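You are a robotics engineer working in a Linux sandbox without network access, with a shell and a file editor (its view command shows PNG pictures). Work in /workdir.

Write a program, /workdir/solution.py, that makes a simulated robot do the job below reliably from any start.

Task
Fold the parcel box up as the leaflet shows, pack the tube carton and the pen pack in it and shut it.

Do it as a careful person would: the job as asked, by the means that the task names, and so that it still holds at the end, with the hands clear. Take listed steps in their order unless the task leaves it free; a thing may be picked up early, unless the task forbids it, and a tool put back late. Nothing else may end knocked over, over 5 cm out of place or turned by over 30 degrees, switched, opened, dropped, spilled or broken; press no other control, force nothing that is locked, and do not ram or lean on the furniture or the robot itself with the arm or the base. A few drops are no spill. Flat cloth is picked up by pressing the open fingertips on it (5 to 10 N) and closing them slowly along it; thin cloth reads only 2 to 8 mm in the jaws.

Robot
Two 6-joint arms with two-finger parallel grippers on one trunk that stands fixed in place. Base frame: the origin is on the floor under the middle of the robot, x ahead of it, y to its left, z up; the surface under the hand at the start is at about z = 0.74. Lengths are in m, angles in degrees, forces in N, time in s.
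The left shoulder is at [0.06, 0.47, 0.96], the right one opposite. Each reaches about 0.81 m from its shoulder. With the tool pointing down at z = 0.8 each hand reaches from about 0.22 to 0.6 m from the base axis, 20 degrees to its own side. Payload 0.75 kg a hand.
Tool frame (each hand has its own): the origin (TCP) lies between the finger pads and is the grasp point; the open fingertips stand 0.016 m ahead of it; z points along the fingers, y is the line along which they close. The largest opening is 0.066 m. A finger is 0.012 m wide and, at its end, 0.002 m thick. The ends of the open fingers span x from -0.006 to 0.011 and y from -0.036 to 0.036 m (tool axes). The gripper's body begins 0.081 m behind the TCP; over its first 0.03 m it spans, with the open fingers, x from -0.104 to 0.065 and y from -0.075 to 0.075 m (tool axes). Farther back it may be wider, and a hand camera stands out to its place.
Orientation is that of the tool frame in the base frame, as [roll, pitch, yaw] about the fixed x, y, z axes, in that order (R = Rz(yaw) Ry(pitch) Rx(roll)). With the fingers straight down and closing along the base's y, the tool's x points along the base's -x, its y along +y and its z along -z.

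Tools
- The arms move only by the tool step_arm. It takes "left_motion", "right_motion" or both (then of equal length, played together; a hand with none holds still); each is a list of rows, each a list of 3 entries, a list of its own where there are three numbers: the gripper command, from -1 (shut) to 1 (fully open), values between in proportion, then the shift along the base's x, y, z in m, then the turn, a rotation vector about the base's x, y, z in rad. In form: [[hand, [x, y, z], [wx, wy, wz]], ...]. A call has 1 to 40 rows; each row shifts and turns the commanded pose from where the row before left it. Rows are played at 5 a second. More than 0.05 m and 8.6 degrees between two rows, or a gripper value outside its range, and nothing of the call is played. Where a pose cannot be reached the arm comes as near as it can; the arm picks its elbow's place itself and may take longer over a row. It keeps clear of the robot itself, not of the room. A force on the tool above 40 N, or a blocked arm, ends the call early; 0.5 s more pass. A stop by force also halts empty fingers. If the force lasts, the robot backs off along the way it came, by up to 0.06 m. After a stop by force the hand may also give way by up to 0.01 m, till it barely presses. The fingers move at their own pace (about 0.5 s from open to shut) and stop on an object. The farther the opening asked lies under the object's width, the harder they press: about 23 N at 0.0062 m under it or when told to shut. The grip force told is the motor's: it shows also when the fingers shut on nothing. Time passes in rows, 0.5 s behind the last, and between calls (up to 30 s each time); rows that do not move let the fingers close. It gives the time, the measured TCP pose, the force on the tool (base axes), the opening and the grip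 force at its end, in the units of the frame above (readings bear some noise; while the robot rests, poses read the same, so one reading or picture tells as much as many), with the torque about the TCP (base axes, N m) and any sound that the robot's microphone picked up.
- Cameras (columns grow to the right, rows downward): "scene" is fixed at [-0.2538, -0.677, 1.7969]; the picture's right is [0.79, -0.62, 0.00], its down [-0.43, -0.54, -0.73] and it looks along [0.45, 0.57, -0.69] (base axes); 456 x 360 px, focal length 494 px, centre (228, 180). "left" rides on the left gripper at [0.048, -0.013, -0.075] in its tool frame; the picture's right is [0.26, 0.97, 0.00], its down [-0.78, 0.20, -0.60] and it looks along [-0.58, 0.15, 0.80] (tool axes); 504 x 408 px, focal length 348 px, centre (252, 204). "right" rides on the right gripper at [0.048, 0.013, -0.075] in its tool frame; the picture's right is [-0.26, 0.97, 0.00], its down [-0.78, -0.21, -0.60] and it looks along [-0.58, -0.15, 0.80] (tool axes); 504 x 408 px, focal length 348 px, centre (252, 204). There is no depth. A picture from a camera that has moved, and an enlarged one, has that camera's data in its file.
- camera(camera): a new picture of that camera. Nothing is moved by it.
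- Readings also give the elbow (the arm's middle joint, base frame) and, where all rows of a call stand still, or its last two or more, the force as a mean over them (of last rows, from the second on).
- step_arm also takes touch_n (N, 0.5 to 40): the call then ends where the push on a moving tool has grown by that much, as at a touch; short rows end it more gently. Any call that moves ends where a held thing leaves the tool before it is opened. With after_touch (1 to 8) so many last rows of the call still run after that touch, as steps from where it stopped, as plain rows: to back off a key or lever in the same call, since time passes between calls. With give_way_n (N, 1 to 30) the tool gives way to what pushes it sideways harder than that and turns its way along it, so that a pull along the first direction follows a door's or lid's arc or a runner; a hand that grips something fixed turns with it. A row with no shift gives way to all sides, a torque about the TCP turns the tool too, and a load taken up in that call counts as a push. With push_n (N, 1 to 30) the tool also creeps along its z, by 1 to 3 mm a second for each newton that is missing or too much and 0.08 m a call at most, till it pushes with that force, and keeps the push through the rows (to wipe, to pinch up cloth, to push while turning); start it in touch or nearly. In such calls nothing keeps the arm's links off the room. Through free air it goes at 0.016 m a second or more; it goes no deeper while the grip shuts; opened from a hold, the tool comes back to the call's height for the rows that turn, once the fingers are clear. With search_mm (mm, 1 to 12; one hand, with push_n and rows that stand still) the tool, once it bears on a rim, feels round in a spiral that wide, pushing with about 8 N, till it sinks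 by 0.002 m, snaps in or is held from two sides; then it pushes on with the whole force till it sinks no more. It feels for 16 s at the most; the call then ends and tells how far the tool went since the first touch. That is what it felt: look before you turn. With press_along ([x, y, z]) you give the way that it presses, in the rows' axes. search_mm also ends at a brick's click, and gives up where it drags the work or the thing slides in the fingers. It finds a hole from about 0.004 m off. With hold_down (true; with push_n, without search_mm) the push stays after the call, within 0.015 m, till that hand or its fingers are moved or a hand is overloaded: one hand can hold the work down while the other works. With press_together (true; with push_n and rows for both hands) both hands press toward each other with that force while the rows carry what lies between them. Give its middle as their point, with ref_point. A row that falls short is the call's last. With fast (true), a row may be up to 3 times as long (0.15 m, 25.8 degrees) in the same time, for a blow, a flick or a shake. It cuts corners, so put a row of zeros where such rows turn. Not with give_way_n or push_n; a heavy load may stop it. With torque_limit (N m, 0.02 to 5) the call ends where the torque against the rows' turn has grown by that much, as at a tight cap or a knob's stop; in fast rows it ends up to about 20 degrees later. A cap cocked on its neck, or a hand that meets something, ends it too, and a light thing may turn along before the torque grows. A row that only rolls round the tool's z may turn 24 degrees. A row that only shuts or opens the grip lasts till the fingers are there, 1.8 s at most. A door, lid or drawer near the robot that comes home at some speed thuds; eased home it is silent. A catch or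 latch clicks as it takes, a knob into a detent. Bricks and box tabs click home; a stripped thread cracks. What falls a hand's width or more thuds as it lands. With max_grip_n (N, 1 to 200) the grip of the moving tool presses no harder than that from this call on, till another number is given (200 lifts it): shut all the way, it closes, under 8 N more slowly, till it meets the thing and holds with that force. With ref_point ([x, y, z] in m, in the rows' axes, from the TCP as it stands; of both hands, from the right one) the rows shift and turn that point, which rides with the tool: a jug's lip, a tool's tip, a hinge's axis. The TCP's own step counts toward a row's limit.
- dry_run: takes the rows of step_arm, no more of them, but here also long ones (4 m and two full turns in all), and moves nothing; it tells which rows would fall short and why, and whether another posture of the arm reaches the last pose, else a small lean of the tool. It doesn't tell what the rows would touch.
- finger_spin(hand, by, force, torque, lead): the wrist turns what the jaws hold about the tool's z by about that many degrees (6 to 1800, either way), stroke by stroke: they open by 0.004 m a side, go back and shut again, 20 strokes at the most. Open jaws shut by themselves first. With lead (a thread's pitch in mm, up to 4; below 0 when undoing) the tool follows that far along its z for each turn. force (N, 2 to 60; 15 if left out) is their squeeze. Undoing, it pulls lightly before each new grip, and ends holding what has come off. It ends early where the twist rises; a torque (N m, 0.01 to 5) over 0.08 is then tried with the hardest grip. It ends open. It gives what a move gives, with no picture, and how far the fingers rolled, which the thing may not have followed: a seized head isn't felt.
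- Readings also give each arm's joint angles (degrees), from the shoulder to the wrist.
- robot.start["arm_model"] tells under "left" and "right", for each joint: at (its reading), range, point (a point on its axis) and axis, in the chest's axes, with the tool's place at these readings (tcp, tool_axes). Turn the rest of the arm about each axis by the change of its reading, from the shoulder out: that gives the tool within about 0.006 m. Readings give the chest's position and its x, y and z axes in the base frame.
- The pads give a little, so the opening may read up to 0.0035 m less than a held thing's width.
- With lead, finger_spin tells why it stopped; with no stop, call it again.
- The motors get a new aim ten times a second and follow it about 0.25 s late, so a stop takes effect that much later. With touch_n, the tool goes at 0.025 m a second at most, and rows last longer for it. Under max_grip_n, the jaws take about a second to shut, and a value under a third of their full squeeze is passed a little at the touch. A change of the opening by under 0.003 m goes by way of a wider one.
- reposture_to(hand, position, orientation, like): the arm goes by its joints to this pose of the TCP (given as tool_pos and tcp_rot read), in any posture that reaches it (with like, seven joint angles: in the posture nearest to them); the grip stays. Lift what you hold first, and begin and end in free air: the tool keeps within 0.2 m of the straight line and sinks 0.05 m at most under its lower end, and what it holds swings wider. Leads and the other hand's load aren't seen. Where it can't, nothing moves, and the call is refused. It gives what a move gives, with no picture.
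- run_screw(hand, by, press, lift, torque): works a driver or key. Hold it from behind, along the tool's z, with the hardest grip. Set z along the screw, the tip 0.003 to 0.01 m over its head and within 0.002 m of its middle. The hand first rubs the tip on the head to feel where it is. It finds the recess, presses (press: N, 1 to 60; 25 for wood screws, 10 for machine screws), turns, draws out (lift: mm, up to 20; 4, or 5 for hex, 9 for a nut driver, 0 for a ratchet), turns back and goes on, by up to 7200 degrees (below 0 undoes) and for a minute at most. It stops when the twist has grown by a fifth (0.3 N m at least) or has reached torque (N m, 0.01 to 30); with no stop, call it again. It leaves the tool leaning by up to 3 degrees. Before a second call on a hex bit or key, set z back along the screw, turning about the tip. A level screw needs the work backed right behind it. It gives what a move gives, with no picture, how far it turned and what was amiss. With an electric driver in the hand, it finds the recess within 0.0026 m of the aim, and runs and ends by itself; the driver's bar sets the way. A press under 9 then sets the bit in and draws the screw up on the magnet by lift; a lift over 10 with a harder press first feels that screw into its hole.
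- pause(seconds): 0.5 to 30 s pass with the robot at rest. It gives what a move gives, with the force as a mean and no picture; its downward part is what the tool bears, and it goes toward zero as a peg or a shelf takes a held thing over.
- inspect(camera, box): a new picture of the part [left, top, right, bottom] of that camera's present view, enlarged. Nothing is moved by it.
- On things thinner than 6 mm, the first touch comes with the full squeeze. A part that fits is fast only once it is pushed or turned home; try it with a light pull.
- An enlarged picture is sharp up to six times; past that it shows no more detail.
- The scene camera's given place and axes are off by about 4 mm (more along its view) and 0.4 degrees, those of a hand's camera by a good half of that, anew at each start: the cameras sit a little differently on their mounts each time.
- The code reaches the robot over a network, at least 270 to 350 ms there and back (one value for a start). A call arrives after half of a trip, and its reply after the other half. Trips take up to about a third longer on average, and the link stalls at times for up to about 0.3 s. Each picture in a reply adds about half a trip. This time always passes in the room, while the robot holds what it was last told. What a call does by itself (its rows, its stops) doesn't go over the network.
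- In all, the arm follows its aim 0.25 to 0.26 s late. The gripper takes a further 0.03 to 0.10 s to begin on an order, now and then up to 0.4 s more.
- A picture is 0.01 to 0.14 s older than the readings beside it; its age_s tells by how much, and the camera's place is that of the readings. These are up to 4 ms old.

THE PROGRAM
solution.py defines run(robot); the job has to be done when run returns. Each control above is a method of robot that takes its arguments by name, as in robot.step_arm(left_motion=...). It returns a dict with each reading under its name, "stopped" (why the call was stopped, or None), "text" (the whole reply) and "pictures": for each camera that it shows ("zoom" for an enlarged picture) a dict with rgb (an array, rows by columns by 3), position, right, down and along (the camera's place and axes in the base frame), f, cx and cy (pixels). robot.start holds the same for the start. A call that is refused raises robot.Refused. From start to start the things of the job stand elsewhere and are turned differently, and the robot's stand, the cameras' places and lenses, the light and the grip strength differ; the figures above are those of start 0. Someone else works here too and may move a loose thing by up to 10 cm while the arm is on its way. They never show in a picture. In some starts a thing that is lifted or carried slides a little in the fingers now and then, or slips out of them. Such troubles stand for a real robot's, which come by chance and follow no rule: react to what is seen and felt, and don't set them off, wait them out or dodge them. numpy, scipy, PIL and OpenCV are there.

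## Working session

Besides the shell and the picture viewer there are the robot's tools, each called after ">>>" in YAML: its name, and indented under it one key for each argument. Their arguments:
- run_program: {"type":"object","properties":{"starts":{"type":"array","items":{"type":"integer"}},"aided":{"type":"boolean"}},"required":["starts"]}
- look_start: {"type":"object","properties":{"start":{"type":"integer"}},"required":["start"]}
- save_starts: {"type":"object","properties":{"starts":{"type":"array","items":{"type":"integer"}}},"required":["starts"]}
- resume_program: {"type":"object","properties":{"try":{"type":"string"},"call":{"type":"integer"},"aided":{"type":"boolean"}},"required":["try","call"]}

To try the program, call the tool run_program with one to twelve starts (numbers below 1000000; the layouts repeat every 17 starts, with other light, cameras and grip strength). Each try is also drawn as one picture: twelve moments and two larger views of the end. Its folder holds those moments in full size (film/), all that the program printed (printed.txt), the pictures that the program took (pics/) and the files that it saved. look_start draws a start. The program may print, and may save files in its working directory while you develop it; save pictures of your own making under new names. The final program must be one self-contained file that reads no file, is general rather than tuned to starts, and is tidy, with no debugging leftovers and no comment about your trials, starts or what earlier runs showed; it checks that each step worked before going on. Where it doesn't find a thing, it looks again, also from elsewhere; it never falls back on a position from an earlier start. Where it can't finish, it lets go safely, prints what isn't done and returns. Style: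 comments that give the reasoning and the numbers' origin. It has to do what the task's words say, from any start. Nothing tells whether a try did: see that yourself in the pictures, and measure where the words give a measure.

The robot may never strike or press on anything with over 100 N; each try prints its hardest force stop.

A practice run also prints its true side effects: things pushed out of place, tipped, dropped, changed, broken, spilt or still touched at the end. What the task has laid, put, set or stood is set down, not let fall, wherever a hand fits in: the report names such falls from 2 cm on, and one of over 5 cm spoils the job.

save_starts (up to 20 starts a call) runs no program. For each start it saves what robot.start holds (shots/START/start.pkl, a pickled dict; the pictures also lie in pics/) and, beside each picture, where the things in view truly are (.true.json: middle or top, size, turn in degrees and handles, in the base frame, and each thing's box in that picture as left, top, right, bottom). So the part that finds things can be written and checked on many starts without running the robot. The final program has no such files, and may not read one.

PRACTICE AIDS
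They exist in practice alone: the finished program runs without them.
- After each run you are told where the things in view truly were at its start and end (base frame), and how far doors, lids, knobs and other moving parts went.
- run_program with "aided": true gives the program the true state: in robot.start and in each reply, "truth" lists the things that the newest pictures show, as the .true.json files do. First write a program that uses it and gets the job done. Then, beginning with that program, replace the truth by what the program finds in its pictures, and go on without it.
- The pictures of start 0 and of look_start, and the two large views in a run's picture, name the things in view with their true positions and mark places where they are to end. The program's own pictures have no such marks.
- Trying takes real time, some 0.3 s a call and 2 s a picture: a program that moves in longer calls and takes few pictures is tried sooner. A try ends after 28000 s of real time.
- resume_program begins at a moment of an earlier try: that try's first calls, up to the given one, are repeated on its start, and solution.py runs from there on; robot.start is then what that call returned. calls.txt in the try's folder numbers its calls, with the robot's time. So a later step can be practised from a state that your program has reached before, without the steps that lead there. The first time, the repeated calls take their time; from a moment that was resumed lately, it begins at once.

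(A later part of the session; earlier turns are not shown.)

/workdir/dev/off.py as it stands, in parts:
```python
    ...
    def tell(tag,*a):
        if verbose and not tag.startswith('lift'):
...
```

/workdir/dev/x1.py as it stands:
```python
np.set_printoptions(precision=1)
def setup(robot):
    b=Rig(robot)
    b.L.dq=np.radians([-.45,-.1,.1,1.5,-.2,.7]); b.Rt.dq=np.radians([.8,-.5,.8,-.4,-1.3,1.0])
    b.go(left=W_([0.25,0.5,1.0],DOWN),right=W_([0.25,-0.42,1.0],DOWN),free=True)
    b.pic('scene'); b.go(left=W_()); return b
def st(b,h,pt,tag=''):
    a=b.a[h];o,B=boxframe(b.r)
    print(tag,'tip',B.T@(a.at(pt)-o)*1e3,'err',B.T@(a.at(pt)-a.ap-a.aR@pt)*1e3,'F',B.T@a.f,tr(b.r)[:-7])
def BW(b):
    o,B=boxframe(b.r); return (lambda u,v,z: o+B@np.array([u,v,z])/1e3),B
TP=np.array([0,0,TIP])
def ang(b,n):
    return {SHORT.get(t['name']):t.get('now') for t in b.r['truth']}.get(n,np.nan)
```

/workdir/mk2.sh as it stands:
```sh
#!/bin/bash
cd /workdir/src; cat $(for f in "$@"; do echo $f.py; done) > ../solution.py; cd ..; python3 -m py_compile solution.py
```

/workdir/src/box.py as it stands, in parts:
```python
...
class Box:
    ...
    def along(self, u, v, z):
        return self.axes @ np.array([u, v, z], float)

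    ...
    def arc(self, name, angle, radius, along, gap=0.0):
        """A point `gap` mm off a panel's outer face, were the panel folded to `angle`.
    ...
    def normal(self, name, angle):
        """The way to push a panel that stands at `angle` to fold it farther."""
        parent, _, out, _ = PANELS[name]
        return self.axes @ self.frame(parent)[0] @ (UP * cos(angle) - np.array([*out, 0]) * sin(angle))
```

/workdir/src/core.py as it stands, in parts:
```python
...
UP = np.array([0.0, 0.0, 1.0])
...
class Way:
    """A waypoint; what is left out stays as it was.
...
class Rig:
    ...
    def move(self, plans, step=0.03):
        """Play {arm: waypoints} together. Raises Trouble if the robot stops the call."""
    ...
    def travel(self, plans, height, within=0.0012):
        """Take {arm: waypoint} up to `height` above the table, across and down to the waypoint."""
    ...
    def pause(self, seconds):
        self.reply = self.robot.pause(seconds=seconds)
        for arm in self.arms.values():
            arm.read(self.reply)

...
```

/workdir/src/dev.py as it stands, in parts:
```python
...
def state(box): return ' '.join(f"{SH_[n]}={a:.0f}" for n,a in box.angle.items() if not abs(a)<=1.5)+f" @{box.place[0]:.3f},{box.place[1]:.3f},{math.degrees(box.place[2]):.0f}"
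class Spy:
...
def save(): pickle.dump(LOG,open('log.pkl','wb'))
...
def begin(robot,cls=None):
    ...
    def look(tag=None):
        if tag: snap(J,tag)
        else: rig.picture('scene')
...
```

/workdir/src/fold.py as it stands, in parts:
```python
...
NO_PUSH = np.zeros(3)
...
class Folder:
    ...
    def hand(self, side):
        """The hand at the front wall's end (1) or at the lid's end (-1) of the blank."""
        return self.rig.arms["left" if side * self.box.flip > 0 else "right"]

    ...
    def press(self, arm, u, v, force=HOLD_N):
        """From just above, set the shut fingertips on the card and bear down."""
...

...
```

```bash
cd /workdir; cat src/fold.py; cat src/dev.py; cat src/x1.py
```

```text
# ---------------------------------------------------------------------------
# Folding
# ---------------------------------------------------------------------------

NO_PUSH = np.zeros(3)
HOLD_N = 18
PARK = {"left": np.array([0.25, 0.50, 0.98]), "right": np.array([0.25, -0.45, 0.98])}
DOWN = tool_axes(-UP, np.array([-1.0, 0, 0]))


def rest_angle(most):
    """Where a crease comes to rest after it was folded to `most` degrees (measured on the card)."""
    return max(0.69 * most - 14, 0)


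class Folder:
    """The moves that fold the blank. One hand holds it down while the other works."""

    def __init__(self, rig, box):
        self.rig, self.box = rig, box

    def hand(self, side):
        """The hand at the front wall's end (1) or at the lid's end (-1) of the blank."""
        return self.rig.arms["left" if side * self.box.flip > 0 else "right"]

    def park(self, *arms):
        self.rig.travel({arm: Way(PARK[arm.name], DOWN) for arm in arms}, 0.12, within=0.02)

    def press(self, arm, u, v, force=HOLD_N):
        """From just above, set the shut fingertips on the card and bear down."""
        self.rig.move({arm: [Way(self.box.at(u, v, CARD + 5)), Way(push=-force * UP), Way(rows=2)]}, 0.004)

    def release(self, arm):
        """Stop bearing down and lift the fingertips clear."""
        self.rig.move({arm: [Way(push=NO_PUSH), Way(arm.aimed_tip() + 0.012 * UP)]}, 0.01)

    def bend_ear(self, s):
        """Lift a flat front ear by friction on its cut end, so that it keeps a bend."""
        box, rig = self.box, self.rig
        arm, holder = self.hand(1), self.hand(-1)
        ear, out, hold = SIDE_NAME[s] + " front ear", box.along(0, 1, 0), (60 * s, 0)

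        def at(angle, radius=58):
            return box.arc(ear, angle, radius, 109 * s) + 0.0017 * UP

        rig.travel({arm: Way(at(0, 68) + 0.01 * UP, box.hand(0, 10, (-1, 0)), 0.045, finger=out),
                    holder: Way(box.at(*hold, 16), box.hand(0, -42, (-1, 0)), 0)}, 0.08)
        self.press(holder, *hold)
        rig.move({arm: [Way(at(0, 63), finger=out), Way(push=-6 * UP)]}, 0.003)
        rig.move({arm: [Way(push=-5 * out - 6 * UP), Way(at(0), finger=out),
                        Way(push=-14 * out - 6 * UP, rows=3), Way(push=-14 * out, rows=3)],
                  holder: [Way(rows=3), Way(push=7 * out - HOLD_N * UP, rows=4)]}, 0.003)
        self.tell("pushed", arm, holder)
        for angle in (14, 28, 42):
            radial = box.normal(ear, angle + 90)
            rig.move({arm: Way(at(angle), finger=out, push=14 * radial + 2 * box.normal(ear, angle))}, 0.002)
        rig.move({arm: [Way(push=NO_PUSH), Way(at(42, 70), finger=out)], holder: Way(push=-HOLD_N * UP, rows=4)}, 0.004)
        self.tell("let go", arm)
        self.release(holder)

    def scoop(self, arm, name, along, length, most):
        """Slip a fingertip under the raised edge of a panel and carry that edge up to `most` degrees."""
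        box = self.box
        inward = box.normal(name, 90)

        def at(angle, radius):
            return box.arc(name, angle, radius, along) + 0.0017 * UP

        ways = [Way(at(0, length + 5), finger=-inward), Way(push=-3 * UP), Way(push=3 * inward - 3 * UP),
                Way(at(0, length - 2), finger=-inward), Way(push=9 * inward - 2 * UP)]
        ways += [Way(at(angle, length - 2) - 0.006 * UP, finger=-inward, push=(10 - angle / 15) * inward)
                 for angle in range(20, most + 1, 10)]
        self.rig.move({arm: ways}, 0.003)

    def straighten_ear(self, arm, s):
        """With the side wall upright against the outer finger, sweep its front ear back with the inner one."""
        box = self.box
        out = box.along(s, 0, 0)

        def rolled(angle):
            outer = box.along(s * cos(angle), -sin(angle), 0)
            R = box.hand(0, 0, (-sin(angle), -s * cos(angle)))
            return Way(box.at(s * (93 + 10 * sin(angle)), 66, 31), R, 0.045, -8 * out, finger=outer)

        self.rig.move({arm: rolled(0)}, 0.003)
        self.tell("upright", arm)
        self.rig.move({arm: [rolled(angle) for angle in (15, 30, 45, 60, 72, 82)] + [Way(rows=2)]}, 0.003)
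        self.tell("straight", arm)
        self.rig.move({arm: [rolled(angle) for angle in range(60, -1, -15)]}, 0.006)
        self.tell("straight", arm)

    def fold_over(self, arm, name, along, length, most):
        """Fold an upright panel on to `most` degrees and let it spring back."""
        box, rig = self.box, self.rig
        inward = box.normal(name, 90)
        out = -inward

        def at(angle):
            return box.arc(name, angle, 0.73 * length, along) + 0.0017 * UP

        rig.move({arm: [Way(at(angle), finger=out, push=5 * box.normal(name, angle), opening=0.025)
                        for angle in np.linspace(90, most, 7)] + [Way(rows=2)]}, 0.004)
        rig.pause(8)
        self.tell("over", arm)
        box.angle[name] = rest_angle(most - 10)
        rig.move({arm: [Way(at(angle), finger=out, push=NO_PUSH) for angle in np.linspace(most, 70, 7)]
                       + [Way(at(70) + 0.04 * UP, finger=out)]}, 0.01)
        self.tell("up", arm)

    def drag(self, x, y, heading):
        """Slide the blank to a new place under the open fingertips of one hand."""
        box, rig = self.box, self.rig
        goal = box.copy()
        goal.place = np.array([x, y, heading])
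        arm = self.hand(1)
        rig.travel({arm: Way(box.at(0, 40, 16), box.hand(0, 0, (-1, 0)), 0.06)}, 0.08)
        rig.move({arm: [Way(box.at(0, 40, CARD + 3)), Way(push=-8 * UP), Way(rows=2)]}, 0.004)
        self.tell("on", arm)
        friction = 3.5 * unit(goal.at(0, 40, 0) - box.at(0, 40, 0))
        rig.move({arm: [Way(push=friction - 8 * UP), Way(goal.at(0, 40, CARD + 3), goal.hand(0, 0, (-1, 0))),
                        Way(push=-8 * UP, rows=2)]}, 0.008)
        self.tell("dragged", arm)
        rig.move({arm: [Way(push=NO_PUSH), Way(goal.at(0, 40, 30))]}, 0.01)
        box.place = goal.place

    def fold_side(self, s):
        box, rig = self.box, self.rig
        name = SIDE_NAME[s] + " side"
        arm, holder = self.hand(1), self.hand(-1)
        out = box.along(s, 0, 0)
        hold = (-35 * s, 20)
        self.bend_ear(s)
        rig.travel({arm: Way(box.at(147 * s, 89, 12), box.hand(12 * s, 0, (0, -s)), 0.06, finger=out),
                    holder: Way(box.at(*hold, 16), box.hand(0, -42, (-1, 0)))}, 0.06)
        self.press(holder, *hold)
        self.scoop(arm, name, 89, 43, 50)
        self.tell("by ear", arm)
        rig.move({arm: [Way(push=NO_PUSH), Way(box.at(147 * s, 89, 25), finger=out),
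                        Way(box.at(147 * s, 62, 12), finger=out)]}, 0.008)
        self.tell("by ear", arm)
        self.scoop(arm, name, 62, 45, 70)
        self.tell("60", arm)
        self.straighten_ear(arm, s)
        self.fold_over(arm, name, 62, 45, 146)
        self.release(holder)

    def fold_ears(self, end):
        """Fold in both ears at the front (1) or the back (-1)."""
        box, rig = self.box, self.rig
        arm, holder = self.hand(end), self.hand(-end)
        R, hold = box.hand(0, 30 * end, (-1, 0)), (0, -10 * end)
        for s in (-1, 1):
            name = f"{SIDE_NAME[s]} {'front' if end > 0 else 'back'} ear"

            def at(angle):
                gap = np.interp(angle, [0, 90, 145], [13, 3, 6.5])
                point = box.arc(name, angle, 33, 114 * s, gap)
                return np.r_[point[:2], TABLE + 0.026]

            start = min(box.angle[name], 0) - 25
            plans = {arm: Way(at(start), R, 0)}
            if s < 0:
                plans[holder] = Way(box.at(*hold, 16), box.hand(0, -36 * end, (-1, 0)), 0)
            rig.travel(plans, 0.07, within=0.002)
            if s < 0:
                self.press(holder, *hold)
            rig.move({arm: [Way(at(angle), push=2.5 * box.normal(name, angle)) for angle in np.linspace(start, 146, 14)]
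                           + [Way(rows=2)]}, 0.007)
            rig.pause(3)
            self.tell(name, arm)
            box.angle[name] = 85
            rig.move({arm: [Way(at(angle), push=NO_PUSH) for angle in np.linspace(146, 62, 6)]}, 0.012)
            self.tell(name, arm)
        self.release(holder)

    def bend_front(self):
        """Lift the blank by its near wall, lay a finger under the front wall and give that a bend."""
        box, rig = self.box, self.rig
        arm, holder = self.hand(1), self.hand(-1)
        out = box.along(0, 1, 0)
        grip = box.arc("near side", box.angle["near side"], 22, 0, -CARD / 2)
        rig.travel({holder: Way(grip, box.hand(0, -15, (0, -1)), 0.05),
                    arm: Way(box.at(-35, 195, 10), box.hand(0, 54, (-1, 0)), WIDEST, finger=out)}, 0.08)
        self.tell("there", holder, arm)
        rig.move({holder: [Way(opening=0, rows=1), Way(rows=3), Way(grip + 0.032 * UP)]}, 0.008)
        self.tell("lifted", holder, arm)
        self.snap("lifted")
        rig.move({arm: [Way(box.at(-35, 195, 4), finger=out), Way(box.at(-35, 155, 4), finger=out)]}, 0.008)
        rig.move({holder: [Way(grip + 0.006 * UP), Way(opening=0.04, rows=1), Way(rows=3), Way(grip + 0.04 * UP)]}, 0.008)
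        self.tell("down", holder, arm)
        self.snap("down")

    def hold(self, holder, u, v, lean=-42, force=13):
        """Set the holding hand down at (u, v), or move it there."""
        box, rig = self.box, self.rig
        if holder.push.any():
            rig.move({holder: [Way(push=NO_PUSH), Way(holder.aimed_tip() + 0.012 * UP),
                               Way(box.at(u, v, 18), box.hand(0, lean, (-1, 0)))]}, 0.015)
            rig.settle(holder, within=0.002)
        else:
            near = np.linalg.norm(holder.tip() - box.at(u, v, 18)) < 0.03
            rig.travel({holder: Way(box.at(u, v, 18), box.hand(0, lean, (-1, 0)), 0)}, 0.018 if near else 0.08, within=0.002)
        self.press(holder, u, v, force)

    def curl_front(self):
        """With the front wall on the table, crease its top and the inner wall into a hook."""
        box, rig = self.box, self.rig
        arm, holder = self.hand(1), self.hand(-1)
        out = box.along(0, 1, 0)

        def at(roll, radius=36, u=0):
            return box.arc("top", roll, radius, u, np.interp(roll, [0, 90, 180], [1, 4, 7]))

        self.hold(holder, 0, 113)
        self.tell("held", holder, arm)
        rig.move({arm: [Way(at(roll, 36, -35), finger=out, push=8 * box.normal("top", roll)) for roll in range(15, 76, 15)]}, 0.004)
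        self.tell("roll 75", arm)
        rig.move({arm: [Way(at(30, 36, -35), finger=out, push=NO_PUSH), Way(at(20, 85, -35), finger=out),
                        Way(at(15, 70), box.hand(0, 42, (-1, 0)), 0)]}, 0.012)
        rig.settle(arm, within=0.002)
        self.tell("rest", arm)
        rig.move({arm: [Way(at(15))] + [Way(at(roll), push=8 * box.normal("top", roll)) for roll in np.linspace(40, 110, 6)] + [Way(rows=3)]}, 0.005)
        self.tell("roll 110", arm, holder)
        rig.move({arm: [Way(at(roll), push=NO_PUSH) for roll in (80, 45)]}, 0.01)
        self.tell("rest", arm)
        box.angle["top"] = 52

    def lock_front(self):
        box, rig = self.box, self.rig
        arm, holder = self.hand(1), self.hand(-1)
        out = box.along(0, 1, 0)
        self.hold(holder, 0, -5)
        hook = box.angle["top"]

        def grip(front, radius, opening=None):
            box.angle["front"] = front
            lean = max(90 - hook - front, 0)
            return Way(box.arc("top", 90 - lean - front, radius, 0, -CARD / 2), box.hand(0, lean, (-1, 0)), opening)

        rig.move({arm: [Way(box.at(0, 185, 35)), grip(0, 65, 0.032)]}, 0.01)
        rig.settle(arm)
        rig.move({arm: [grip(0, 24), Way(opening=0, rows=1), Way(rows=3)] + [grip(front, 24) for front in (10, 20, 30, 40, 48, 56)]}, 0.006)
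        self.tell("gripped", arm, holder)
        rig.move({arm: [grip(40, 24), grip(24, 24), Way(opening=0.032, rows=1), Way(rows=3), grip(24, 70)]}, 0.01)
        self.tell("let go", arm)
        box.angle["front"] = 18
        start = box.arc("top", hook, 36, 0, 14)
        rig.move({arm: [Way(box.at(0, 185, 75)), Way(box.at(0, 175, 60), box.hand(0, 55, (-1, 0)), 0.05, finger=-out), Way(start, finger=-out)]}, 0.01)
        rig.settle(arm)

        def hooked(front, roll):
            box.angle["front"], box.angle["top"] = front, min(roll - 6, 95)
            return box.arc("inner", roll - box.angle["top"], 31, 0)

        rig.move({arm: [Way(hooked(front, roll), finger=-out, push=push * box.normal("inner", box.angle["inner"]))
                        for front, roll, push in ((20, 58, 0), (32, 78, 4), (45, 100, 7))]}, 0.004)
        self.tell("hooked", arm, holder)

        def claw(front, roll, lean, squeeze):
            point, across = hooked(front, roll), box.along(0, cos(lean), -sin(lean))
            normal = box.normal("front", front)
            width = ((box.arc("front", front, 0, 0) - point) @ normal) / (across @ normal)
            push = 7 * box.normal("inner", roll - box.angle["top"]) + np.interp(roll, [100, 180], [3, 11]) * normal
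            return Way(point + width * across, box.hand(0, lean, (-1, 0)), width - squeeze, push, finger=out)

        for front, roll, lean, squeeze in ((50, 100, 56, 0), (62, 100, 46, 0), (75, 100, 33, 0), (88, 100, 20, 0), (90, 112, 10, 0), (90, 125, 3, 0.001), (90, 140, -3, 0.002),
                                           (90, 155, -6, 0.003), (90, 168, -6, 0.004), (90, 180, -6, 0.004)):
            if roll == 112:
                rig.move({holder: [Way(push=NO_PUSH), Way(box.at(0, -10, 14)), Way(box.at(0, -80, 70))]}, 0.015)
            rig.move({arm: claw(front, roll, lean, squeeze)}, 0.003)
            self.tell(f"roll {roll}", arm)
            if front == 88 or roll == 140:
                self.snap(f"roll {roll}")
        self.snap("roll 180")
        rig.move({arm: [Way(opening=0, rows=1), Way(rows=5)]})
        self.tell("pinched", arm)
        box.angle["inner"] = 90
        rig.move({arm: [Way(opening=0.03, push=NO_PUSH), Way(rows=2), Way(box.at(0, 78, 70))]}, 0.01)
        self.tell("let go", arm)
        self.snap("let go")

    def pry(self, end, force, angles):
        """Lift the front (1) or the back (-1) end of the blank by friction on its cut edge."""
        box, rig = self.box, self.rig
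        arm, holder = self.hand(end), self.hand(-end)
        name, length = ("front", 94.7) if end > 0 else ("back", 234.7)
        out, hold = box.along(0, end, 0), (0, -10 * end)

        def at(angle, more=0):
            return box.arc(name, angle, length + more, 0) + 0.0017 * UP

        plans = {arm: Way(at(0, 10) + 0.01 * UP, box.hand(0, 10 * end, (-1, 0)), 0.045, finger=out)}
        if not holder.push.any():
            plans[holder] = Way(box.at(*hold, 16), box.hand(0, -42 * end, (-1, 0)), 0)
        rig.travel(plans, 0.08)
        if holder in plans:
            self.press(holder, *hold)
        rig.move({arm: [Way(at(0, 5), finger=out), Way(push=-6 * UP)]}, 0.003)
        rig.move({arm: [Way(push=-5 * out - 6 * UP), Way(at(0), finger=out),
                        Way(push=-force * out - 6 * UP, rows=3), Way(push=-force * out, rows=3)],
                  holder: [Way(rows=3), Way(push=force / 2 * out - HOLD_N * UP, rows=4)]}, 0.003)
        self.tell("pushed", arm, holder)
        for angle in angles:
            radial = box.normal(name, angle + 90)
            rig.move({arm: Way(at(angle), finger=out, push=force * radial + 300 / length * box.normal(name, angle))}, 0.003)
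            self.tell(f"pry {angle}", arm)
        rig.move({arm: [Way(push=NO_PUSH), Way(at(angles[-1], 15), finger=out)], holder: Way(push=-HOLD_N * UP, rows=4)}, 0.004)
        self.tell("let go", arm)

import pickle
np.set_printoptions(precision=1,suppress=True,linewidth=200)
LOG=[]; KNOWN={}
SH_={'near side':'NS','far side':'FS','near front ear':'NFE','far front ear':'FFE','near back ear':'NBE','far back ear':'FBE','front':'FW','top':'WT','inner':'IW','back':'BW','lid':'LID','near wing':'NW','far wing':'FaW','flap':'FL'}
def truth_box(reply,box=None):
    T={t['name']:t for t in reply.get('truth') or []}
    if 'parcel box' in T:
        t=T['parcel box']; place=[*t['centre'][:2],math.radians(t['yaw']-90)]
        if box is None: box=Box(*place)
        box.place=np.array(place)
    far,near=('left','right') if box.flip>0 else ('right','left')
    M={'front wall':'front','wall top':'top','inner wall':'inner','back wall':'back','lid':'lid','lid flap':'flap'}
    for a,b in((far,'far'),(near,'near')): M.update({a+' side':b+' side',a+' front ear':b+' front ear',a+' back ear':b+' back ear',a+' lid wing':b+' wing'})
    for k,n in M.items():
        if 'parcel box '+k in T: box.angle[n]=T['parcel box '+k]['now']
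    return box
def state(box): return ' '.join(f"{SH_[n]}={a:.0f}" for n,a in box.angle.items() if not abs(a)<=1.5)+f" @{box.place[0]:.3f},{box.place[1]:.3f},{math.degrees(box.place[2]):.0f}"
class Spy:
    def __init__(s,robot): s.robot=robot; s.start=robot.start; s.Refused=robot.Refused; s.last=robot.start; s.n=0; s.tag=''
    def __getattr__(s,k):
        f=getattr(s.robot,k)
        def g(**kw):
            r=f(**kw); s.n+=1
            if 'time' in r and 'left_tool_pos' in r: s.last=r
            e=dict(call=k,n=s.n,tag=s.tag,read={a:b for a,b in s.last.items() if a not in('pictures','truth')},truth=r.get('truth'),text=r['text'][:600])
            if k in('camera','inspect'): e.update(cam=kw['camera'],pic=list(r['pictures'].values())[0])
            if 'click' in r['text'] or 'thud' in r['text'] or 'crack' in r['text']:
                i=max(r['text'].find(w) for w in('click','thud','crack')); print('SOUND',s.n,r['text'][max(0,i-40):i+40].replace('\n',' '))
            for t in r.get('truth') or []: KNOWN[t['name']]=t
            LOG.append(e); return r
        return g
def save(): pickle.dump(LOG,open('log.pkl','wb'))
def snap(job,tag='',w=130):
    p=job.rig.robot.start['pictures'].get('scene') if job.rig.robot.start.get('pictures') else None
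    if p is None or p['f']>900: p=getattr(job,'scene0',None) or job.rig.picture('scene')
    job.scene0=p
    d=job.box.at(0,-30,40)-np.array(p['position']); z=d@p['along']; u=p['cx']+p['f']*(d@p['right'])/z; v=p['cy']+p['f']*(d@p['down'])/z
    job.rig.robot.tag=tag; job.rig.picture('scene',[u-w/2,v-w*.395,u+w/2,v+w*.395])
def tell(job,tag,*arms):
    if getattr(job,'quiet',0): return
    b=job.box.copy(); b.angle={n:(np.nan if a>1.5 else 0) for n,a in b.angle.items()}; b=truth_box(job.rig.reply,b)
    print(job.rig.robot.n,tag,state(b),*[f"{a.name[0]} {b.local(a.tip())} F{a.force@b.axes} w{a.width*1e3:.1f}" for a in arms])

OFFS={1:([-.45,-.1,.1,1.5,-.2,.7],[.8,-.5,.8,-.4,-1.3,1.0])}
def begin(robot,cls=None):
    spy=Spy(robot); rig=Rig(spy)
    for n,o in zip(('left','right'),OFFS[1]):
        a=rig.arms[n]; a.offsets=np.radians(o); a.read(robot.start); a.restart()
    J=(cls or Folder)(rig,None)
    J.tell=lambda tag,*a:tell(J,tag,*a)
    def look(tag=None):
        if tag: snap(J,tag)
        else: rig.picture('scene')
        rig.reply=spy.pause(seconds=0.5); J.box=truth_box({'truth':list(KNOWN.values())},J.box)
    J.look=look; J.snap=lambda tag:snap(J,tag)
    J.item=lambda n:[t for t in rig.reply['truth'] if t['name']==n][0]
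    return J
def shift_item(J,name,x,y):
    t=J.item(name); rig=J.rig; c=np.array(t['centre']); arm=rig.arms['left' if c[1]>0 else 'right']
    d=np.array([cos(t['yaw']),sin(t['yaw']),0]); d*=np.sign(d@(SHOULDER[arm.name]-c))
    rig.travel({arm:Way(np.r_[c[:2],TABLE+.03],tool_axes(-UP,d),.066)},.08)
    rig.move({arm:[Way(np.r_[c[:2],TABLE+.005]),Way(opening=0,rows=1),Way(rows=3),Way(np.r_[c[:2],TABLE+.04])]},.01)
    rig.travel({arm:Way(np.array([x,y,TABLE+.02]),DOWN)},.04,within=.003)
    rig.move({arm:[Way([x,y,TABLE+.005]),Way(opening=.066,rows=1),Way(rows=3),Way([x,y,TABLE+.05])]},.01)
def run(robot):
    J=begin(robot); rig=J.rig
    try:
        J.look(); J.box.angle.update({'near side':75,'far side':66,'near back ear':91,'far back ear':76})
        J.lock_front()
    finally: save()
```

>>> resume_program:
  try: "037_start1"
  call: 165
  aided: true

```text
start 1: the program crashed; ended at 489 s after 25 calls; force stops 1, the hardest at 40 N; side effects: post box inner is still touched; picture: runs/043_start1/film.png
truly, at the start (base frame, m): parcel box middle [0.424, 0.027, 0.741], turned 172.0 degrees; tube carton middle [0.349, 0.321, 0.749], turned -64.0 degrees; parcel box inside top [0.424, 0.025, 0.743], turned 172.0 degrees; pen pack middle [0.441, -0.358, 0.749], turned 44.0 degrees; parcel box right front ear middle [0.326, 0.148, 0.741], turned to -0.0 degrees (shut 90.0, open 0.0); parcel box inner wall middle [0.445, 0.181, 0.741], turned to 0.0 degrees (shut 90.0, open 0.0); parcel box wall top middle [0.442, 0.156, 0.741], turned to -0.0 degrees (shut 90.0, open 0.0); parcel box front wall middle [0.438, 0.13, 0.741], turned to -0.0 degrees (shut 90.0, open 0.0); parcel box right lid wing middle [0.294, -0.164, 0.741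], turned to 0.0 degrees (shut 90.0, open 0.0); parcel box lid middle [0.398, -0.175, 0.741], turned to 0.0 degrees (shut 90.0, open 0.0); parcel box back wall middle [0.411, -0.077, 0.741], turned to -0.0 degrees (shut 90.0, open 0.0); parcel box left front ear middle [0.552, 0.117, 0.741], turned to -0.0 degrees (shut 90.0, open 0.0); parcel box lid flap middle [0.385, -0.269, 0.741], turned to 0.0 degrees (shut 90.0, open 0.0); parcel box left lid wing middle [0.501, -0.191, 0.741], turned to 0.0 degrees (shut 90.0, open 0.0); parcel box left side middle [0.538, 0.012, 0.741], turned to 0.0 degrees (shut 90.0, open 0.0); parcel box left back ear middle [0.524, -0.091, 0.741], turned to 0.0 degrees (shut 90.0, open 0.0)
truly, at the end (base frame, m): parcel box middle [0.373, 0.021, 0.741], turned -179.0 degrees; tube carton middle [0.401, 0.518, 0.749], turned 1.0 degrees; parcel box inside top [0.373, 0.02, 0.743], turned -179.0 degrees; pen pack middle [0.441, -0.358, 0.749], turned 44.0 degrees; parcel box wall top middle [0.371, 0.108, 0.786], turned to 95.3 degrees (shut 90.0, open 0.0); parcel box inner wall middle [0.371, 0.082, 0.787], turned to 4.6 degrees (shut 90.0, open 0.0); parcel box front wall middle [0.371, 0.107, 0.764], turned to 79.3 degrees (shut 90.0, open 0.0); parcel box right back ear middle [0.307, -0.058, 0.765], turned to 90.6 degrees (shut 90.0, open 0.0); parcel box back wall middle [0.375, -0.083, 0.741], turned to 0.0 degrees (shut 90.0, open 0.0); parcel box right front ear middle [0.291, 0.072, 0.765], turned to 154.7 degrees (shut 90.0, open 0.0); parcel box left front ear middle [0.454, 0.075, 0.765], turned to 159.1 degrees (shut 90.0, open 0.0); parcel box left back ear middle [0.443, -0.061, 0.766], turned to 75.9 degrees (shut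 90.0, open 0.0); parcel box left side middle [0.466, 0.024, 0.764], turned to 85.9 degrees (shut 90.0, open 0.0); parcel box right side middle [0.28, 0.019, 0.764], turned to 86.8 degrees (shut 90.0, open 0.0); parcel box lid middle [0.378, -0.182, 0.741], turned to 0.0 degrees (shut 90.0, open 0.0); parcel box right lid wing middle [0.273, -0.187, 0.741], turned to 0.1 degrees (shut 90.0, open 0.0)
truly, parts that move: parcel box right front ear turns from 90 (shut) to 0 (open) degrees: -0 at the start, -0 to 166.5 on the way, 154.7 at the end; parcel box inner wall turns from 90 (shut) to 0 (open) degrees: 0 at the start, -1.1 to 7 on the way, 4.6 at the end; parcel box wall top turns from 90 (shut) to 0 (open) degrees: -0 at the start, -0 to 102.7 on the way, 95.3 at the end; parcel box front wall turns from 90 (shut) to 0 (open) degrees: -0 at the start, -0.1 to 80.5 on the way, 79.3 at the end; parcel box right lid wing turns from 90 (shut) to 0 (open) degrees: 0 at the start, 0 to 0.1 on the way, 0.1 at the end; parcel box lid turns from 90 (shut) to 0 (open) degrees: 0 at the start, -0.1 to 0 on the way, 0 at the end; parcel box back wall turns from 90 (shut) to 0 (open) degrees: -0 at the start, -0.1 to 0.1 on the way, 0 at the end; parcel box left front ear turns from 90 (shut) to 0 (open) degrees: -0 at the start, -0 to 170.9 on the way, 159.1 at the end
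12 gripped FW=41 WT=52 FS=66 FFE=80 FBE=76 NS=75 NFE=92 NBE=91 @0.365,0.039,-268 l [  1.9 115.7  56.7] F[-5.7  6.8 -2. ] w1.7 r [-0.6 -2.9  5.4] F[ 0.2 -0.6 16.4] w0.2
13 let go FW=17 WT=53 FS=66 FFE=80 FBE=76 NS=75 NFE=92 NBE=91 @0.365,0.039,-268 l [  1.5 140.6  86.5] F[ 1.7 -1.1 -1.6] w31.8
15 hooked FW=43 WT=101 IW=7 FS=69 FFE=102 FBE=76 NS=75 NFE=96 NBE=91 @0.365,0.039,-268 l [ 2.6 99.  33.3] F[-1.7  5.9  7.2] w48.0 r [-0.6 -2.9  5.4] F[-1.  -1.3 16.5] w0.2
16 roll 100 FW=46 WT=103 IW=7 FS=71 FFE=110 FBE=76 NS=77 NFE=104 NBE=91 @0.365,0.039,-268 l [ 1.5 89.8 37.5] F[0.2 3.9 3.3] w39.8
17 roll 100 FW=58 WT=102 IW=7 FS=77 FFE=130 FBE=76 NS=81 NFE=120 NBE=91 @0.365,0.039,-268 l [ 1.  81.8 37.8] F[-1.4  4.4  2.3] w40.3
18 roll 100 FW=69 WT=100 IW=7 FS=86 FFE=154 FBE=76 NS=88 NFE=153 NBE=91 @0.365,0.039,-268 l [ 1.3 75.7 38.9] F[-2.9  8.   8.4] w40.5
19 roll 100 FW=79 WT=97 IW=4 FS=92 FFE=171 FBE=76 NS=92 NFE=166 NBE=91 @0.366,0.038,-269 l [ 0.9 70.5 41.3] F[-11.2  18.9  27.7] w40.8
23 roll 112 FW=80 WT=96 IW=4 FS=92 FFE=171 FBE=76 NS=92 NFE=166 NBE=91 @0.370,0.029,-268 l [ 2.2 69.9 45. ] F[-6.2  8.1 25.5] w40.6
24 roll 125 FW=80 WT=96 IW=4 FS=92 FFE=171 FBE=76 NS=92 NFE=166 NBE=91 @0.371,0.027,-268 l [ 2.4 70.2 47.3] F[-5.4  8.9 29.5] w40.3
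Traceback (most recent call last):
  File "solution.py", line 814, in run
    J.lock_front()
    ~~~~~~~~~~~~^^
  File "solution.py", line 706, in lock_front
    rig.move({arm: claw(front, roll, lean, squeeze)}, 0.003)
    ~~~~~~~~^^^^^^^^^^^^^^^^^^^^^^^^^^^^^^^^^^^^^^^^^^^^^^^^
  File "solution.py", line 281, in move
    raise Trouble(why)
<run_path>.Trouble: stopped in row 2 (left hand): the force on the tool passed its limit at 40 N (the readings are from after the stop); the commanded pose is now the measured one
```

```bash
cd /workdir; cat dev/z.py | head -30; ls runs/043_start1 runs/043_start1/pics; python3 dev/z.py 043_start1 "[:]" 2 1
```

```text
import sys,pickle,glob
sys.path.insert(0,'/workdir/dev');from mont import mont
L=pickle.load(open(sorted(glob.glob(f'/workdir/runs/{int(sys.argv[1]):03d}_*'))[int(sys.argv[5]) if len(sys.argv)>5 else 0]+'/log.pkl','rb'))
L=[e for e in L if e['call']=='inspect']; L=eval('L'+(sys.argv[2] if len(sys.argv)>2 else ''))
mont([e['pic']['rgb'] for e in L],'/workdir/m.png',int(sys.argv[3]) if len(sys.argv)>3 else 3,float(sys.argv[4]) if len(sys.argv)>4 else .8,[e['tag'] for e in L])
runs/043_start1:
calls.txt
film
film.png
log.pkl
pics
printed.txt
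solution.py

runs/043_start1/pics:
211_scene.json
211_scene.png
231_scene.json
231_scene.png
232_zoom.json
232_zoom.pngTraceback (most recent call last):
  File "/workdir/dev/z.py", line 3, in <module>
    L=pickle.load(open(sorted(glob.glob(f'/workdir/runs/{int(sys.argv[1]):03d}_*'))[int(sys.argv[5]) if len(sys.argv)>5 else 0]+'/log.pkl','rb'))
                                                         ~~~^^^^^^^^^^^^^
ValueError: invalid literal for int() with base 10: '043_start1'
```

View /workdir/m.png

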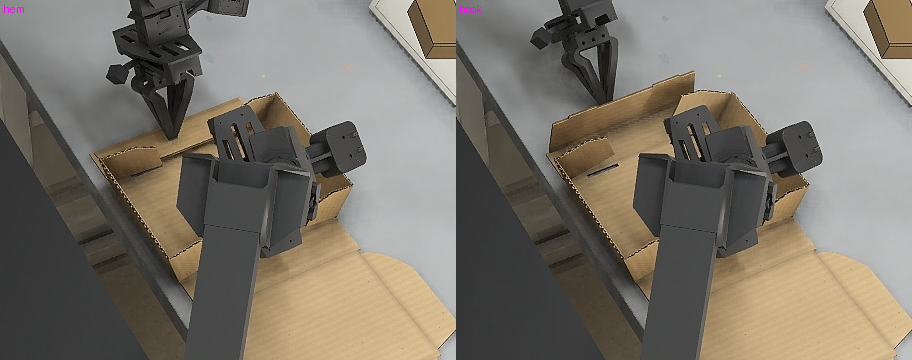

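```bash
cd /workdir; python3 - <<'E'
from PIL import Image
a=Image.open('runs/043_start1/pics/232_zoom.png').convert('RGB'); print(a.size)
a.resize((a.width*2,a.height*2)).save('m.png')
E
```

```text
(456, 360)
```

View /workdir/m.png

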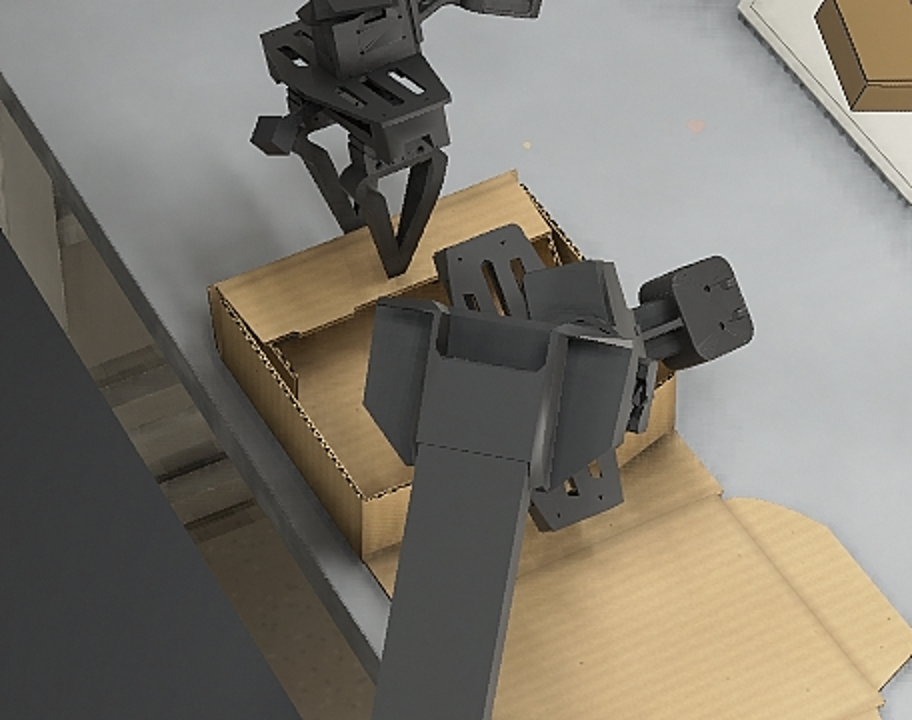

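```bash
cd /workdir
cat > src/x1.py <<'E'
def run(robot):
    J=begin(robot); rig=J.rig
    try:
        J.look(); box=J.box; print(state(box))
        s=1; name='far side'; arm,holder=J.hand(1),J.hand(-1); out=box.along(s,0,0); hold=(-35,20)
        def at(angle): return box.arc(name,angle,33,62)+0.0017*UP
        rig.travel({arm:Way(at(55),box.hand(0,0,(0,-s)),0.03,finger=out),holder:Way(box.at(*hold,16),box.hand(0,-42,(-1,0)),0)},0.08)
        J.press(holder,*hold)
        for dwell in ((0.5,),(10,),(30,),(30,30)):
            rig.move({arm:[Way(at(a),finger=out,push=5*box.normal(name,a),opening=0.025) for a in np.linspace(80,146,7)]+[Way(rows=2)]},0.006)
            for d in dwell: rig.pause(d)
            J.tell(f'over {dwell}',arm)
            rig.move({arm:[Way(at(a),finger=out,push=NO_PUSH) for a in np.linspace(146,60,7)]},0.01)
            J.tell('rest',arm)
        for i in range(3):
            rig.pause(20); J.tell('wait')
    finally: save()
E
./mk2.sh core box fold dev x1
```

```text
(no output)
```

>>> resume_program:
  try: "030_start1"
  call: 93
  aided: true

```text
start 1: the program ran to its end; ended at 470 s after 23 calls; force stops 0; side effects: post box is still touched; picture: runs/044_start1/film.png
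truly, at the start (base frame, m): parcel box middle [0.424, 0.027, 0.741], turned 172.0 degrees; tube carton middle [0.349, 0.321, 0.749], turned -64.0 degrees; parcel box inside top [0.424, 0.025, 0.743], turned 172.0 degrees; pen pack middle [0.441, -0.358, 0.749], turned 44.0 degrees; parcel box right front ear middle [0.326, 0.148, 0.741], turned to -0.0 degrees (shut 90.0, open 0.0); parcel box inner wall middle [0.445, 0.181, 0.741], turned to 0.0 degrees (shut 90.0, open 0.0); parcel box wall top middle [0.442, 0.156, 0.741], turned to -0.0 degrees (shut 90.0, open 0.0); parcel box front wall middle [0.438, 0.13, 0.741], turned to -0.0 degrees (shut 90.0, open 0.0); parcel box right lid wing middle [0.294, -0.164, 0.741], turned to 0.0 degrees (shut 90.0, open 0.0); parcel box lid middle [0.398, -0.175, 0.741], turned to 0.0 degrees (shut 90.0, open 0.0); parcel box back wall middle [0.411, -0.077, 0.741], turned to -0.0 degrees (shut 90.0, open 0.0); parcel box left front ear middle [0.552, 0.117, 0.741], turned to -0.0 degrees (shut 90.0, open 0.0); parcel box lid flap middle [0.385, -0.269, 0.741], turned to 0.0 degrees (shut 90.0, open 0.0); parcel box left lid wing middle [0.501, -0.191, 0.741], turned to 0.0 degrees (shut 90.0, open 0.0); parcel box left side middle [0.538, 0.012, 0.741], turned to 0.0 degrees (shut 90.0, open 0.0); parcel box left back ear middle [0.524, -0.091, 0.741], turned to 0.0 degrees (shut 90.0, open 0.0)
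truly, at the end (base frame, m): parcel box middle [0.361, 0.117, 0.741], turned -179.0 degrees; tube carton middle [0.401, 0.518, 0.749], turned 1.0 degrees; parcel box inside top [0.361, 0.115, 0.743], turned -179.0 degrees; pen pack middle [0.441, -0.358, 0.749], turned 44.0 degrees; parcel box left side middle [0.455, 0.118, 0.764], turned to 84.1 degrees (shut 90.0, open 0.0); parcel box right side middle [0.264, 0.116, 0.763], turned to 73.8 degrees (shut 90.0, open 0.0); parcel box front wall middle [0.36, 0.221, 0.742], turned to 0.0 degrees (shut 90.0, open 0.0); parcel box back wall middle [0.362, 0.012, 0.741], turned to 0.1 degrees (shut 90.0, open 0.0); parcel box right front ear middle [0.256, 0.221, 0.761], turned to -14.6 degrees (shut 90.0, open 0.0); parcel box wall top middle [0.36, 0.247, 0.742], turned to -0.0 degrees (shut 90.0, open 0.0); parcel box inner wall middle [0.36, 0.272, 0.742], turned to 0.0 degrees (shut 90.0, open 0.0); parcel box left back ear middle [0.456, 0.014, 0.764], turned to -0.2 degrees (shut 90.0, open 0.0); parcel box lid middle [0.363, -0.087, 0.742], turned to -0.1 degrees (shut 90.0, open 0.0); parcel box right lid wing middle [0.259, -0.091, 0.742], turned to 0.0 degrees (shut 90.0, open 0.0); parcel box left lid wing middle [0.468, -0.089, 0.742], turned to 0.0 degrees (shut 90.0, open 0.0); parcel box lid flap middle [0.364, -0.181, 0.742], turned to 0.0 degrees (shut 90.0, open 0.0)
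truly, parts that move: parcel box right front ear turns from 90 (shut) to 0 (open) degrees: -0 at the start, -14.8 to -0 on the way, -14.6 at the end; parcel box inner wall turns from 90 (shut) to 0 (open) degrees: 0 at the start, 0 to 0.1 on the way, 0 at the end; parcel box wall top turns from 90 (shut) to 0 (open) degrees: -0 at the start, -0 to -0 on the way, -0 at the end; parcel box front wall turns from 90 (shut) to 0 (open) degrees: -0 at the start, -0 to -0 on the way, 0 at the end; parcel box right lid wing turns from 90 (shut) to 0 (open) degrees: 0 at the start, 0 to 0 on the way, 0 at the end; parcel box lid turns from 90 (shut) to 0 (open) degrees: 0 at the start, -0.1 to 0 on the way, -0.1 at the end; parcel box back wall turns from 90 (shut) to 0 (open) degrees: -0 at the start, -0 to 0.1 on the way, 0.1 at the end; parcel box left front ear turns from 90 (shut) to 0 (open) degrees: -0 at the start, -22.8 to -0 on the way, -20.7 at the end
FFE=-23 NFE=-15 @0.361,0.112,-269
9 over (0.5,) FS=140 FFE=-21 FBE=-11 NS=74 NFE=-15 @0.362,0.114,-270 l [51.7 62.6 27.3] F[4.2 0.1 4.6] w26.7
10 rest FS=80 FFE=-21 NS=74 NFE=-15 @0.362,0.114,-270 l [93.9 61.4 33.9] F[-3.   1.6  0. ] w26.1
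12 over (10,) FS=141 FFE=-21 FBE=-14 NS=74 NFE=-15 @0.362,0.114,-270 l [50.5 62.1 26.5] F[ 4.6 -1.5  3.2] w26.6
13 rest FS=84 FFE=-21 NS=74 NFE=-15 @0.362,0.114,-270 l [95.6 63.4 35.2] F[-3.7  2.7  0.5] w26.1
15 over (30,) FS=141 FFE=-21 FBE=-14 NS=74 NFE=-15 @0.362,0.115,-270 l [50.7 61.1 26.4] F[ 3.6 -0.5  3.2] w26.6
16 rest FS=84 FFE=-21 NS=74 NFE=-15 @0.362,0.115,-270 l [93.6 62.3 33.5] F[-2.   2.2  0.3] w26.0
19 over (30, 30) FS=139 FFE=-21 FBE=-10 NS=74 NFE=-15 @0.361,0.116,-269 l [52.7 59.1 27.4] F[4.3 0.  2.3] w26.6
20 rest FS=84 FFE=-21 NS=74 NFE=-15 @0.361,0.116,-269 l [96.3 58.4 32.5] F[-4.3  1.9  0.9] w26.3
21 wait FS=84 FFE=-21 NS=74 NFE=-15 @0.361,0.116,-269
22 wait FS=84 FFE=-21 NS=74 NFE=-15 @0.361,0.117,-269
23 wait FS=84 FFE=-21 NS=74 NFE=-15 @0.361,0.117,-269
```

```bash
cd /workdir; for r in 030 032 037; do echo "== $r"; sed -n '/^def run/,$p' runs/${r}_start1/solution.py; done; cat dev/t.py; sed -n 1,200p dev/off.py
```

```text
== 030
def run(robot):
    J=begin(robot)
    try:
        J.look()
        J.fold_side(-1); J.park(*J.rig.arms.values()); J.look(); J.tell('near')
        J.drag(.36,.11,math.pi/2); J.park(J.hand(1)); J.look(); J.tell('after')
        J.fold_side(1); J.park(*J.rig.arms.values()); J.look(); J.tell('far')
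    finally: save()
== 032
def run(robot):
    J=begin(robot); rig=J.rig
    try:
        J.look(); J.box.angle.update({'near side':74,'far side':79})
        J.fold_ears(1); J.fold_ears(-1); J.park(*J.rig.arms.values()); J.look('ears'); J.look(); J.tell('ears')
        J.bend_front(); J.look(); J.roll_front()
    finally: save()
== 037
def run(robot):
    J=begin(robot); rig=J.rig
    try:
        J.look(); J.box.angle.update({'near side':66,'far side':66,'near back ear':91,'far back ear':76})
        J.drag(.362,.02,math.pi/2); J.look(); J.tell('dragged')
        J.bend_front(); J.look(); J.box.angle.update({'front':0,'top':0,'inner':0}); J.curl_front(); J.raise_front(); J.lock_front()
    finally: save()
import sys;sys.path.insert(0,'dev')
from off import *
G=load(['core','box','fold'])
J=make(G,.362,.05,90,{'near side':75,'far side':75,'near front ear':85,'far front ear':85,'near back ear':85,'far back ear':85})
J.bend_front(); J.curl_front(); J.lock_front()
"""offline reach / clearance check: python3 dev/off.py x y headingdeg 'code using J' files..."""
import sys,numpy as np
from scipy.spatial import cKDTree
def load(files):
    G={}; exec(''.join(open(f'/workdir/src/{f}.py').read() for f in files),G); return G
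def boxpts(x0,x1,y0,y1,b0,b1,d=7):
    g=lambda a,b:np.linspace(a,b,max(2,int((b-a)/d)+1))
    P=np.stack(np.meshgrid(g(x0,x1),g(y0,y1),g(b0,b1),indexing='ij'),-1).reshape(-1,3)
    return P[(P==[x0,y0,b0]).any(1)|(P==[x1,y1,b1]).any(1)]
FIN=np.array([(x*min(5+b*.305,27),y,b) for b in np.arange(0,93,4.) for x in(-1,-.5,0,.5,1) for y in(max(0,(b-8)*.11),min(2+b*.445,26))])
def body(name):
    c=-13 if name=='left' else 13
    return np.vstack([boxpts(-37,20,-77,77,92,120),boxpts(43,66,c-20,c+20,87,110),boxpts(-110,-60,-22,22,115,160),boxpts(-60,43,-22,22,120,150),boxpts(-30,30,-30,30,150,230)])
BODY={n:body(n) for n in('left','right')}
def cloud(arm):
    w=max(arm.opening,0)*500; F=np.vstack([FIN+[0,w,0],(FIN+[0,w,0])*[1,-1,1]]); P=np.vstack([F,BODY[arm.name]])
    return arm.aim_p+((P*[1,1,-1]+[0,0,16])/1e3)@arm.aim_R.T,P[:,2]
def make(G,x,y,h,angles=None,verbose=True,cls='Folder'):
    import cv2
    from scipy.spatial.transform import Rotation
    start={}
    for n in('left','right'):
        p=G['PARK'][n];R=G['DOWN'];q=G['inverse'](n,p,R); q=q*[-1,1,1,-1,1,-1] if n=='left' else q
        start.update({n+'_tool_pos':p,n+'_tcp_rot':Rotation.from_matrix(R).as_euler('xyz',degrees=True),n+'_joint angles':np.degrees(np.insert(q,2,0)),n+'_ft_force':[0,0,0],n+'_grip_width':.066})
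    class Rb: pass
    rb=Rb();rb.start=start; rig=G['Rig'](rb); box=G['Box'](x,y,np.radians(h)); box.angle.update(angles or {})
    J=G[cls](rig,box); S=dict(gap=999,low=999,t=0,pan={},reach=0,qm=999); J.S=S
    def panels():
        out={}
        for n,(_,_,_,o) in G['PANELS'].items():
            R,t=box.frame(n); out[n]=(R,t,np.array(o,np.float32))
        return out
    def move(plans,step=0.03,**kw):
        tr={}
        for arm,ways in plans.items():
            tr[arm]=[]; old=arm.row
            def row(p,R,o,f,arm=arm,old=old): r=old(p,R,o,f); tr[arm].append((p,R,o)); return r
            arm.row=row
            try: arm.rows([ways] if isinstance(ways,G['Way']) else ways,step)
            finally: del arm.row
        n=max(map(len,tr.values())); S['t']+=n*.2+.85*((n+39)//40)
        if verbose:
          PN=panels()
          for i in range(n):
            for arm in tr:
                arm.aim_p,arm.aim_R,arm.opening=tr[arm][min(i,len(tr[arm])-1)]
                q=G['inverse'](arm.name,arm.aim_p,arm.aim_R); S['qm']=min(S['qm'],np.degrees(np.minimum(q-G['JOINT_RANGE'][:,0],G['JOINT_RANGE'][:,1]-q).min()))
                S['reach']=max(S['reach'],np.linalg.norm(arm.aim_p-arm.aim_R[:,2]*G['WRIST_TO_TCP']-G['SHOULDER'][arm.name]))
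            C=[cloud(a) for a in rig.arms.values()]
            S['gap']=min(S['gap'],cKDTree(C[0][0]).query(C[1][0])[0].min()*1e3)
            for (P,b),nm in zip(C,'LR'):
                S['low']=min(S['low'],(P[b>60,2].min()-.74)*1e3)
                L=box.local(P); S['plat']=min(S.get('plat',999),np.hypot(np.maximum(P[:,0]-.18,0),np.maximum(P[:,2]-.83,0)).min()*1e3)
                for k,(R,t,o) in PN.items():
                    if abs(R[2,2]-1)<1e-6 and abs(t[2])<1e-6: continue
                    X=(L-t)@R; lo,hi=o.min(0),o.max(0)
                    d=np.linalg.norm(np.c_[np.maximum(0,np.maximum(lo-X[:,:2],X[:,:2]-hi)),np.maximum(0,abs(X[:,2]-1.3)-1.3)],axis=1)
                    j=d.argmin()
                    if d[j]<6 and d[j]<=S['pan'].get(nm+' '+k,(99,))[0]: S['pan'][nm+' '+k]=(round(d[j]),int(b[j]))
        for arm in tr: arm.p,arm.R,arm.width=arm.aim_p,arm.aim_R,max(arm.opening,0)
    rig.move=move; rig.settle=lambda *a,**k:None; rig.pause=lambda t:S.update(t=S['t']+t)
    def tell(tag,*a):
        if verbose and not tag.startswith('lift'):
            print(f"{tag:16s} t={S['t']:.0f} gap={S['gap']:.0f} low={S['low']:.0f} reach={S['reach']:.3f} qm={S['qm']:.0f} plat={S.pop('plat',999):.0f}",S['pan']); S.update(gap=999,low=999,pan={},reach=0,qm=999)
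    J.tell=tell; J.look=lambda *a,**k:None; J.snap=lambda *a,**k:None
    return J
```

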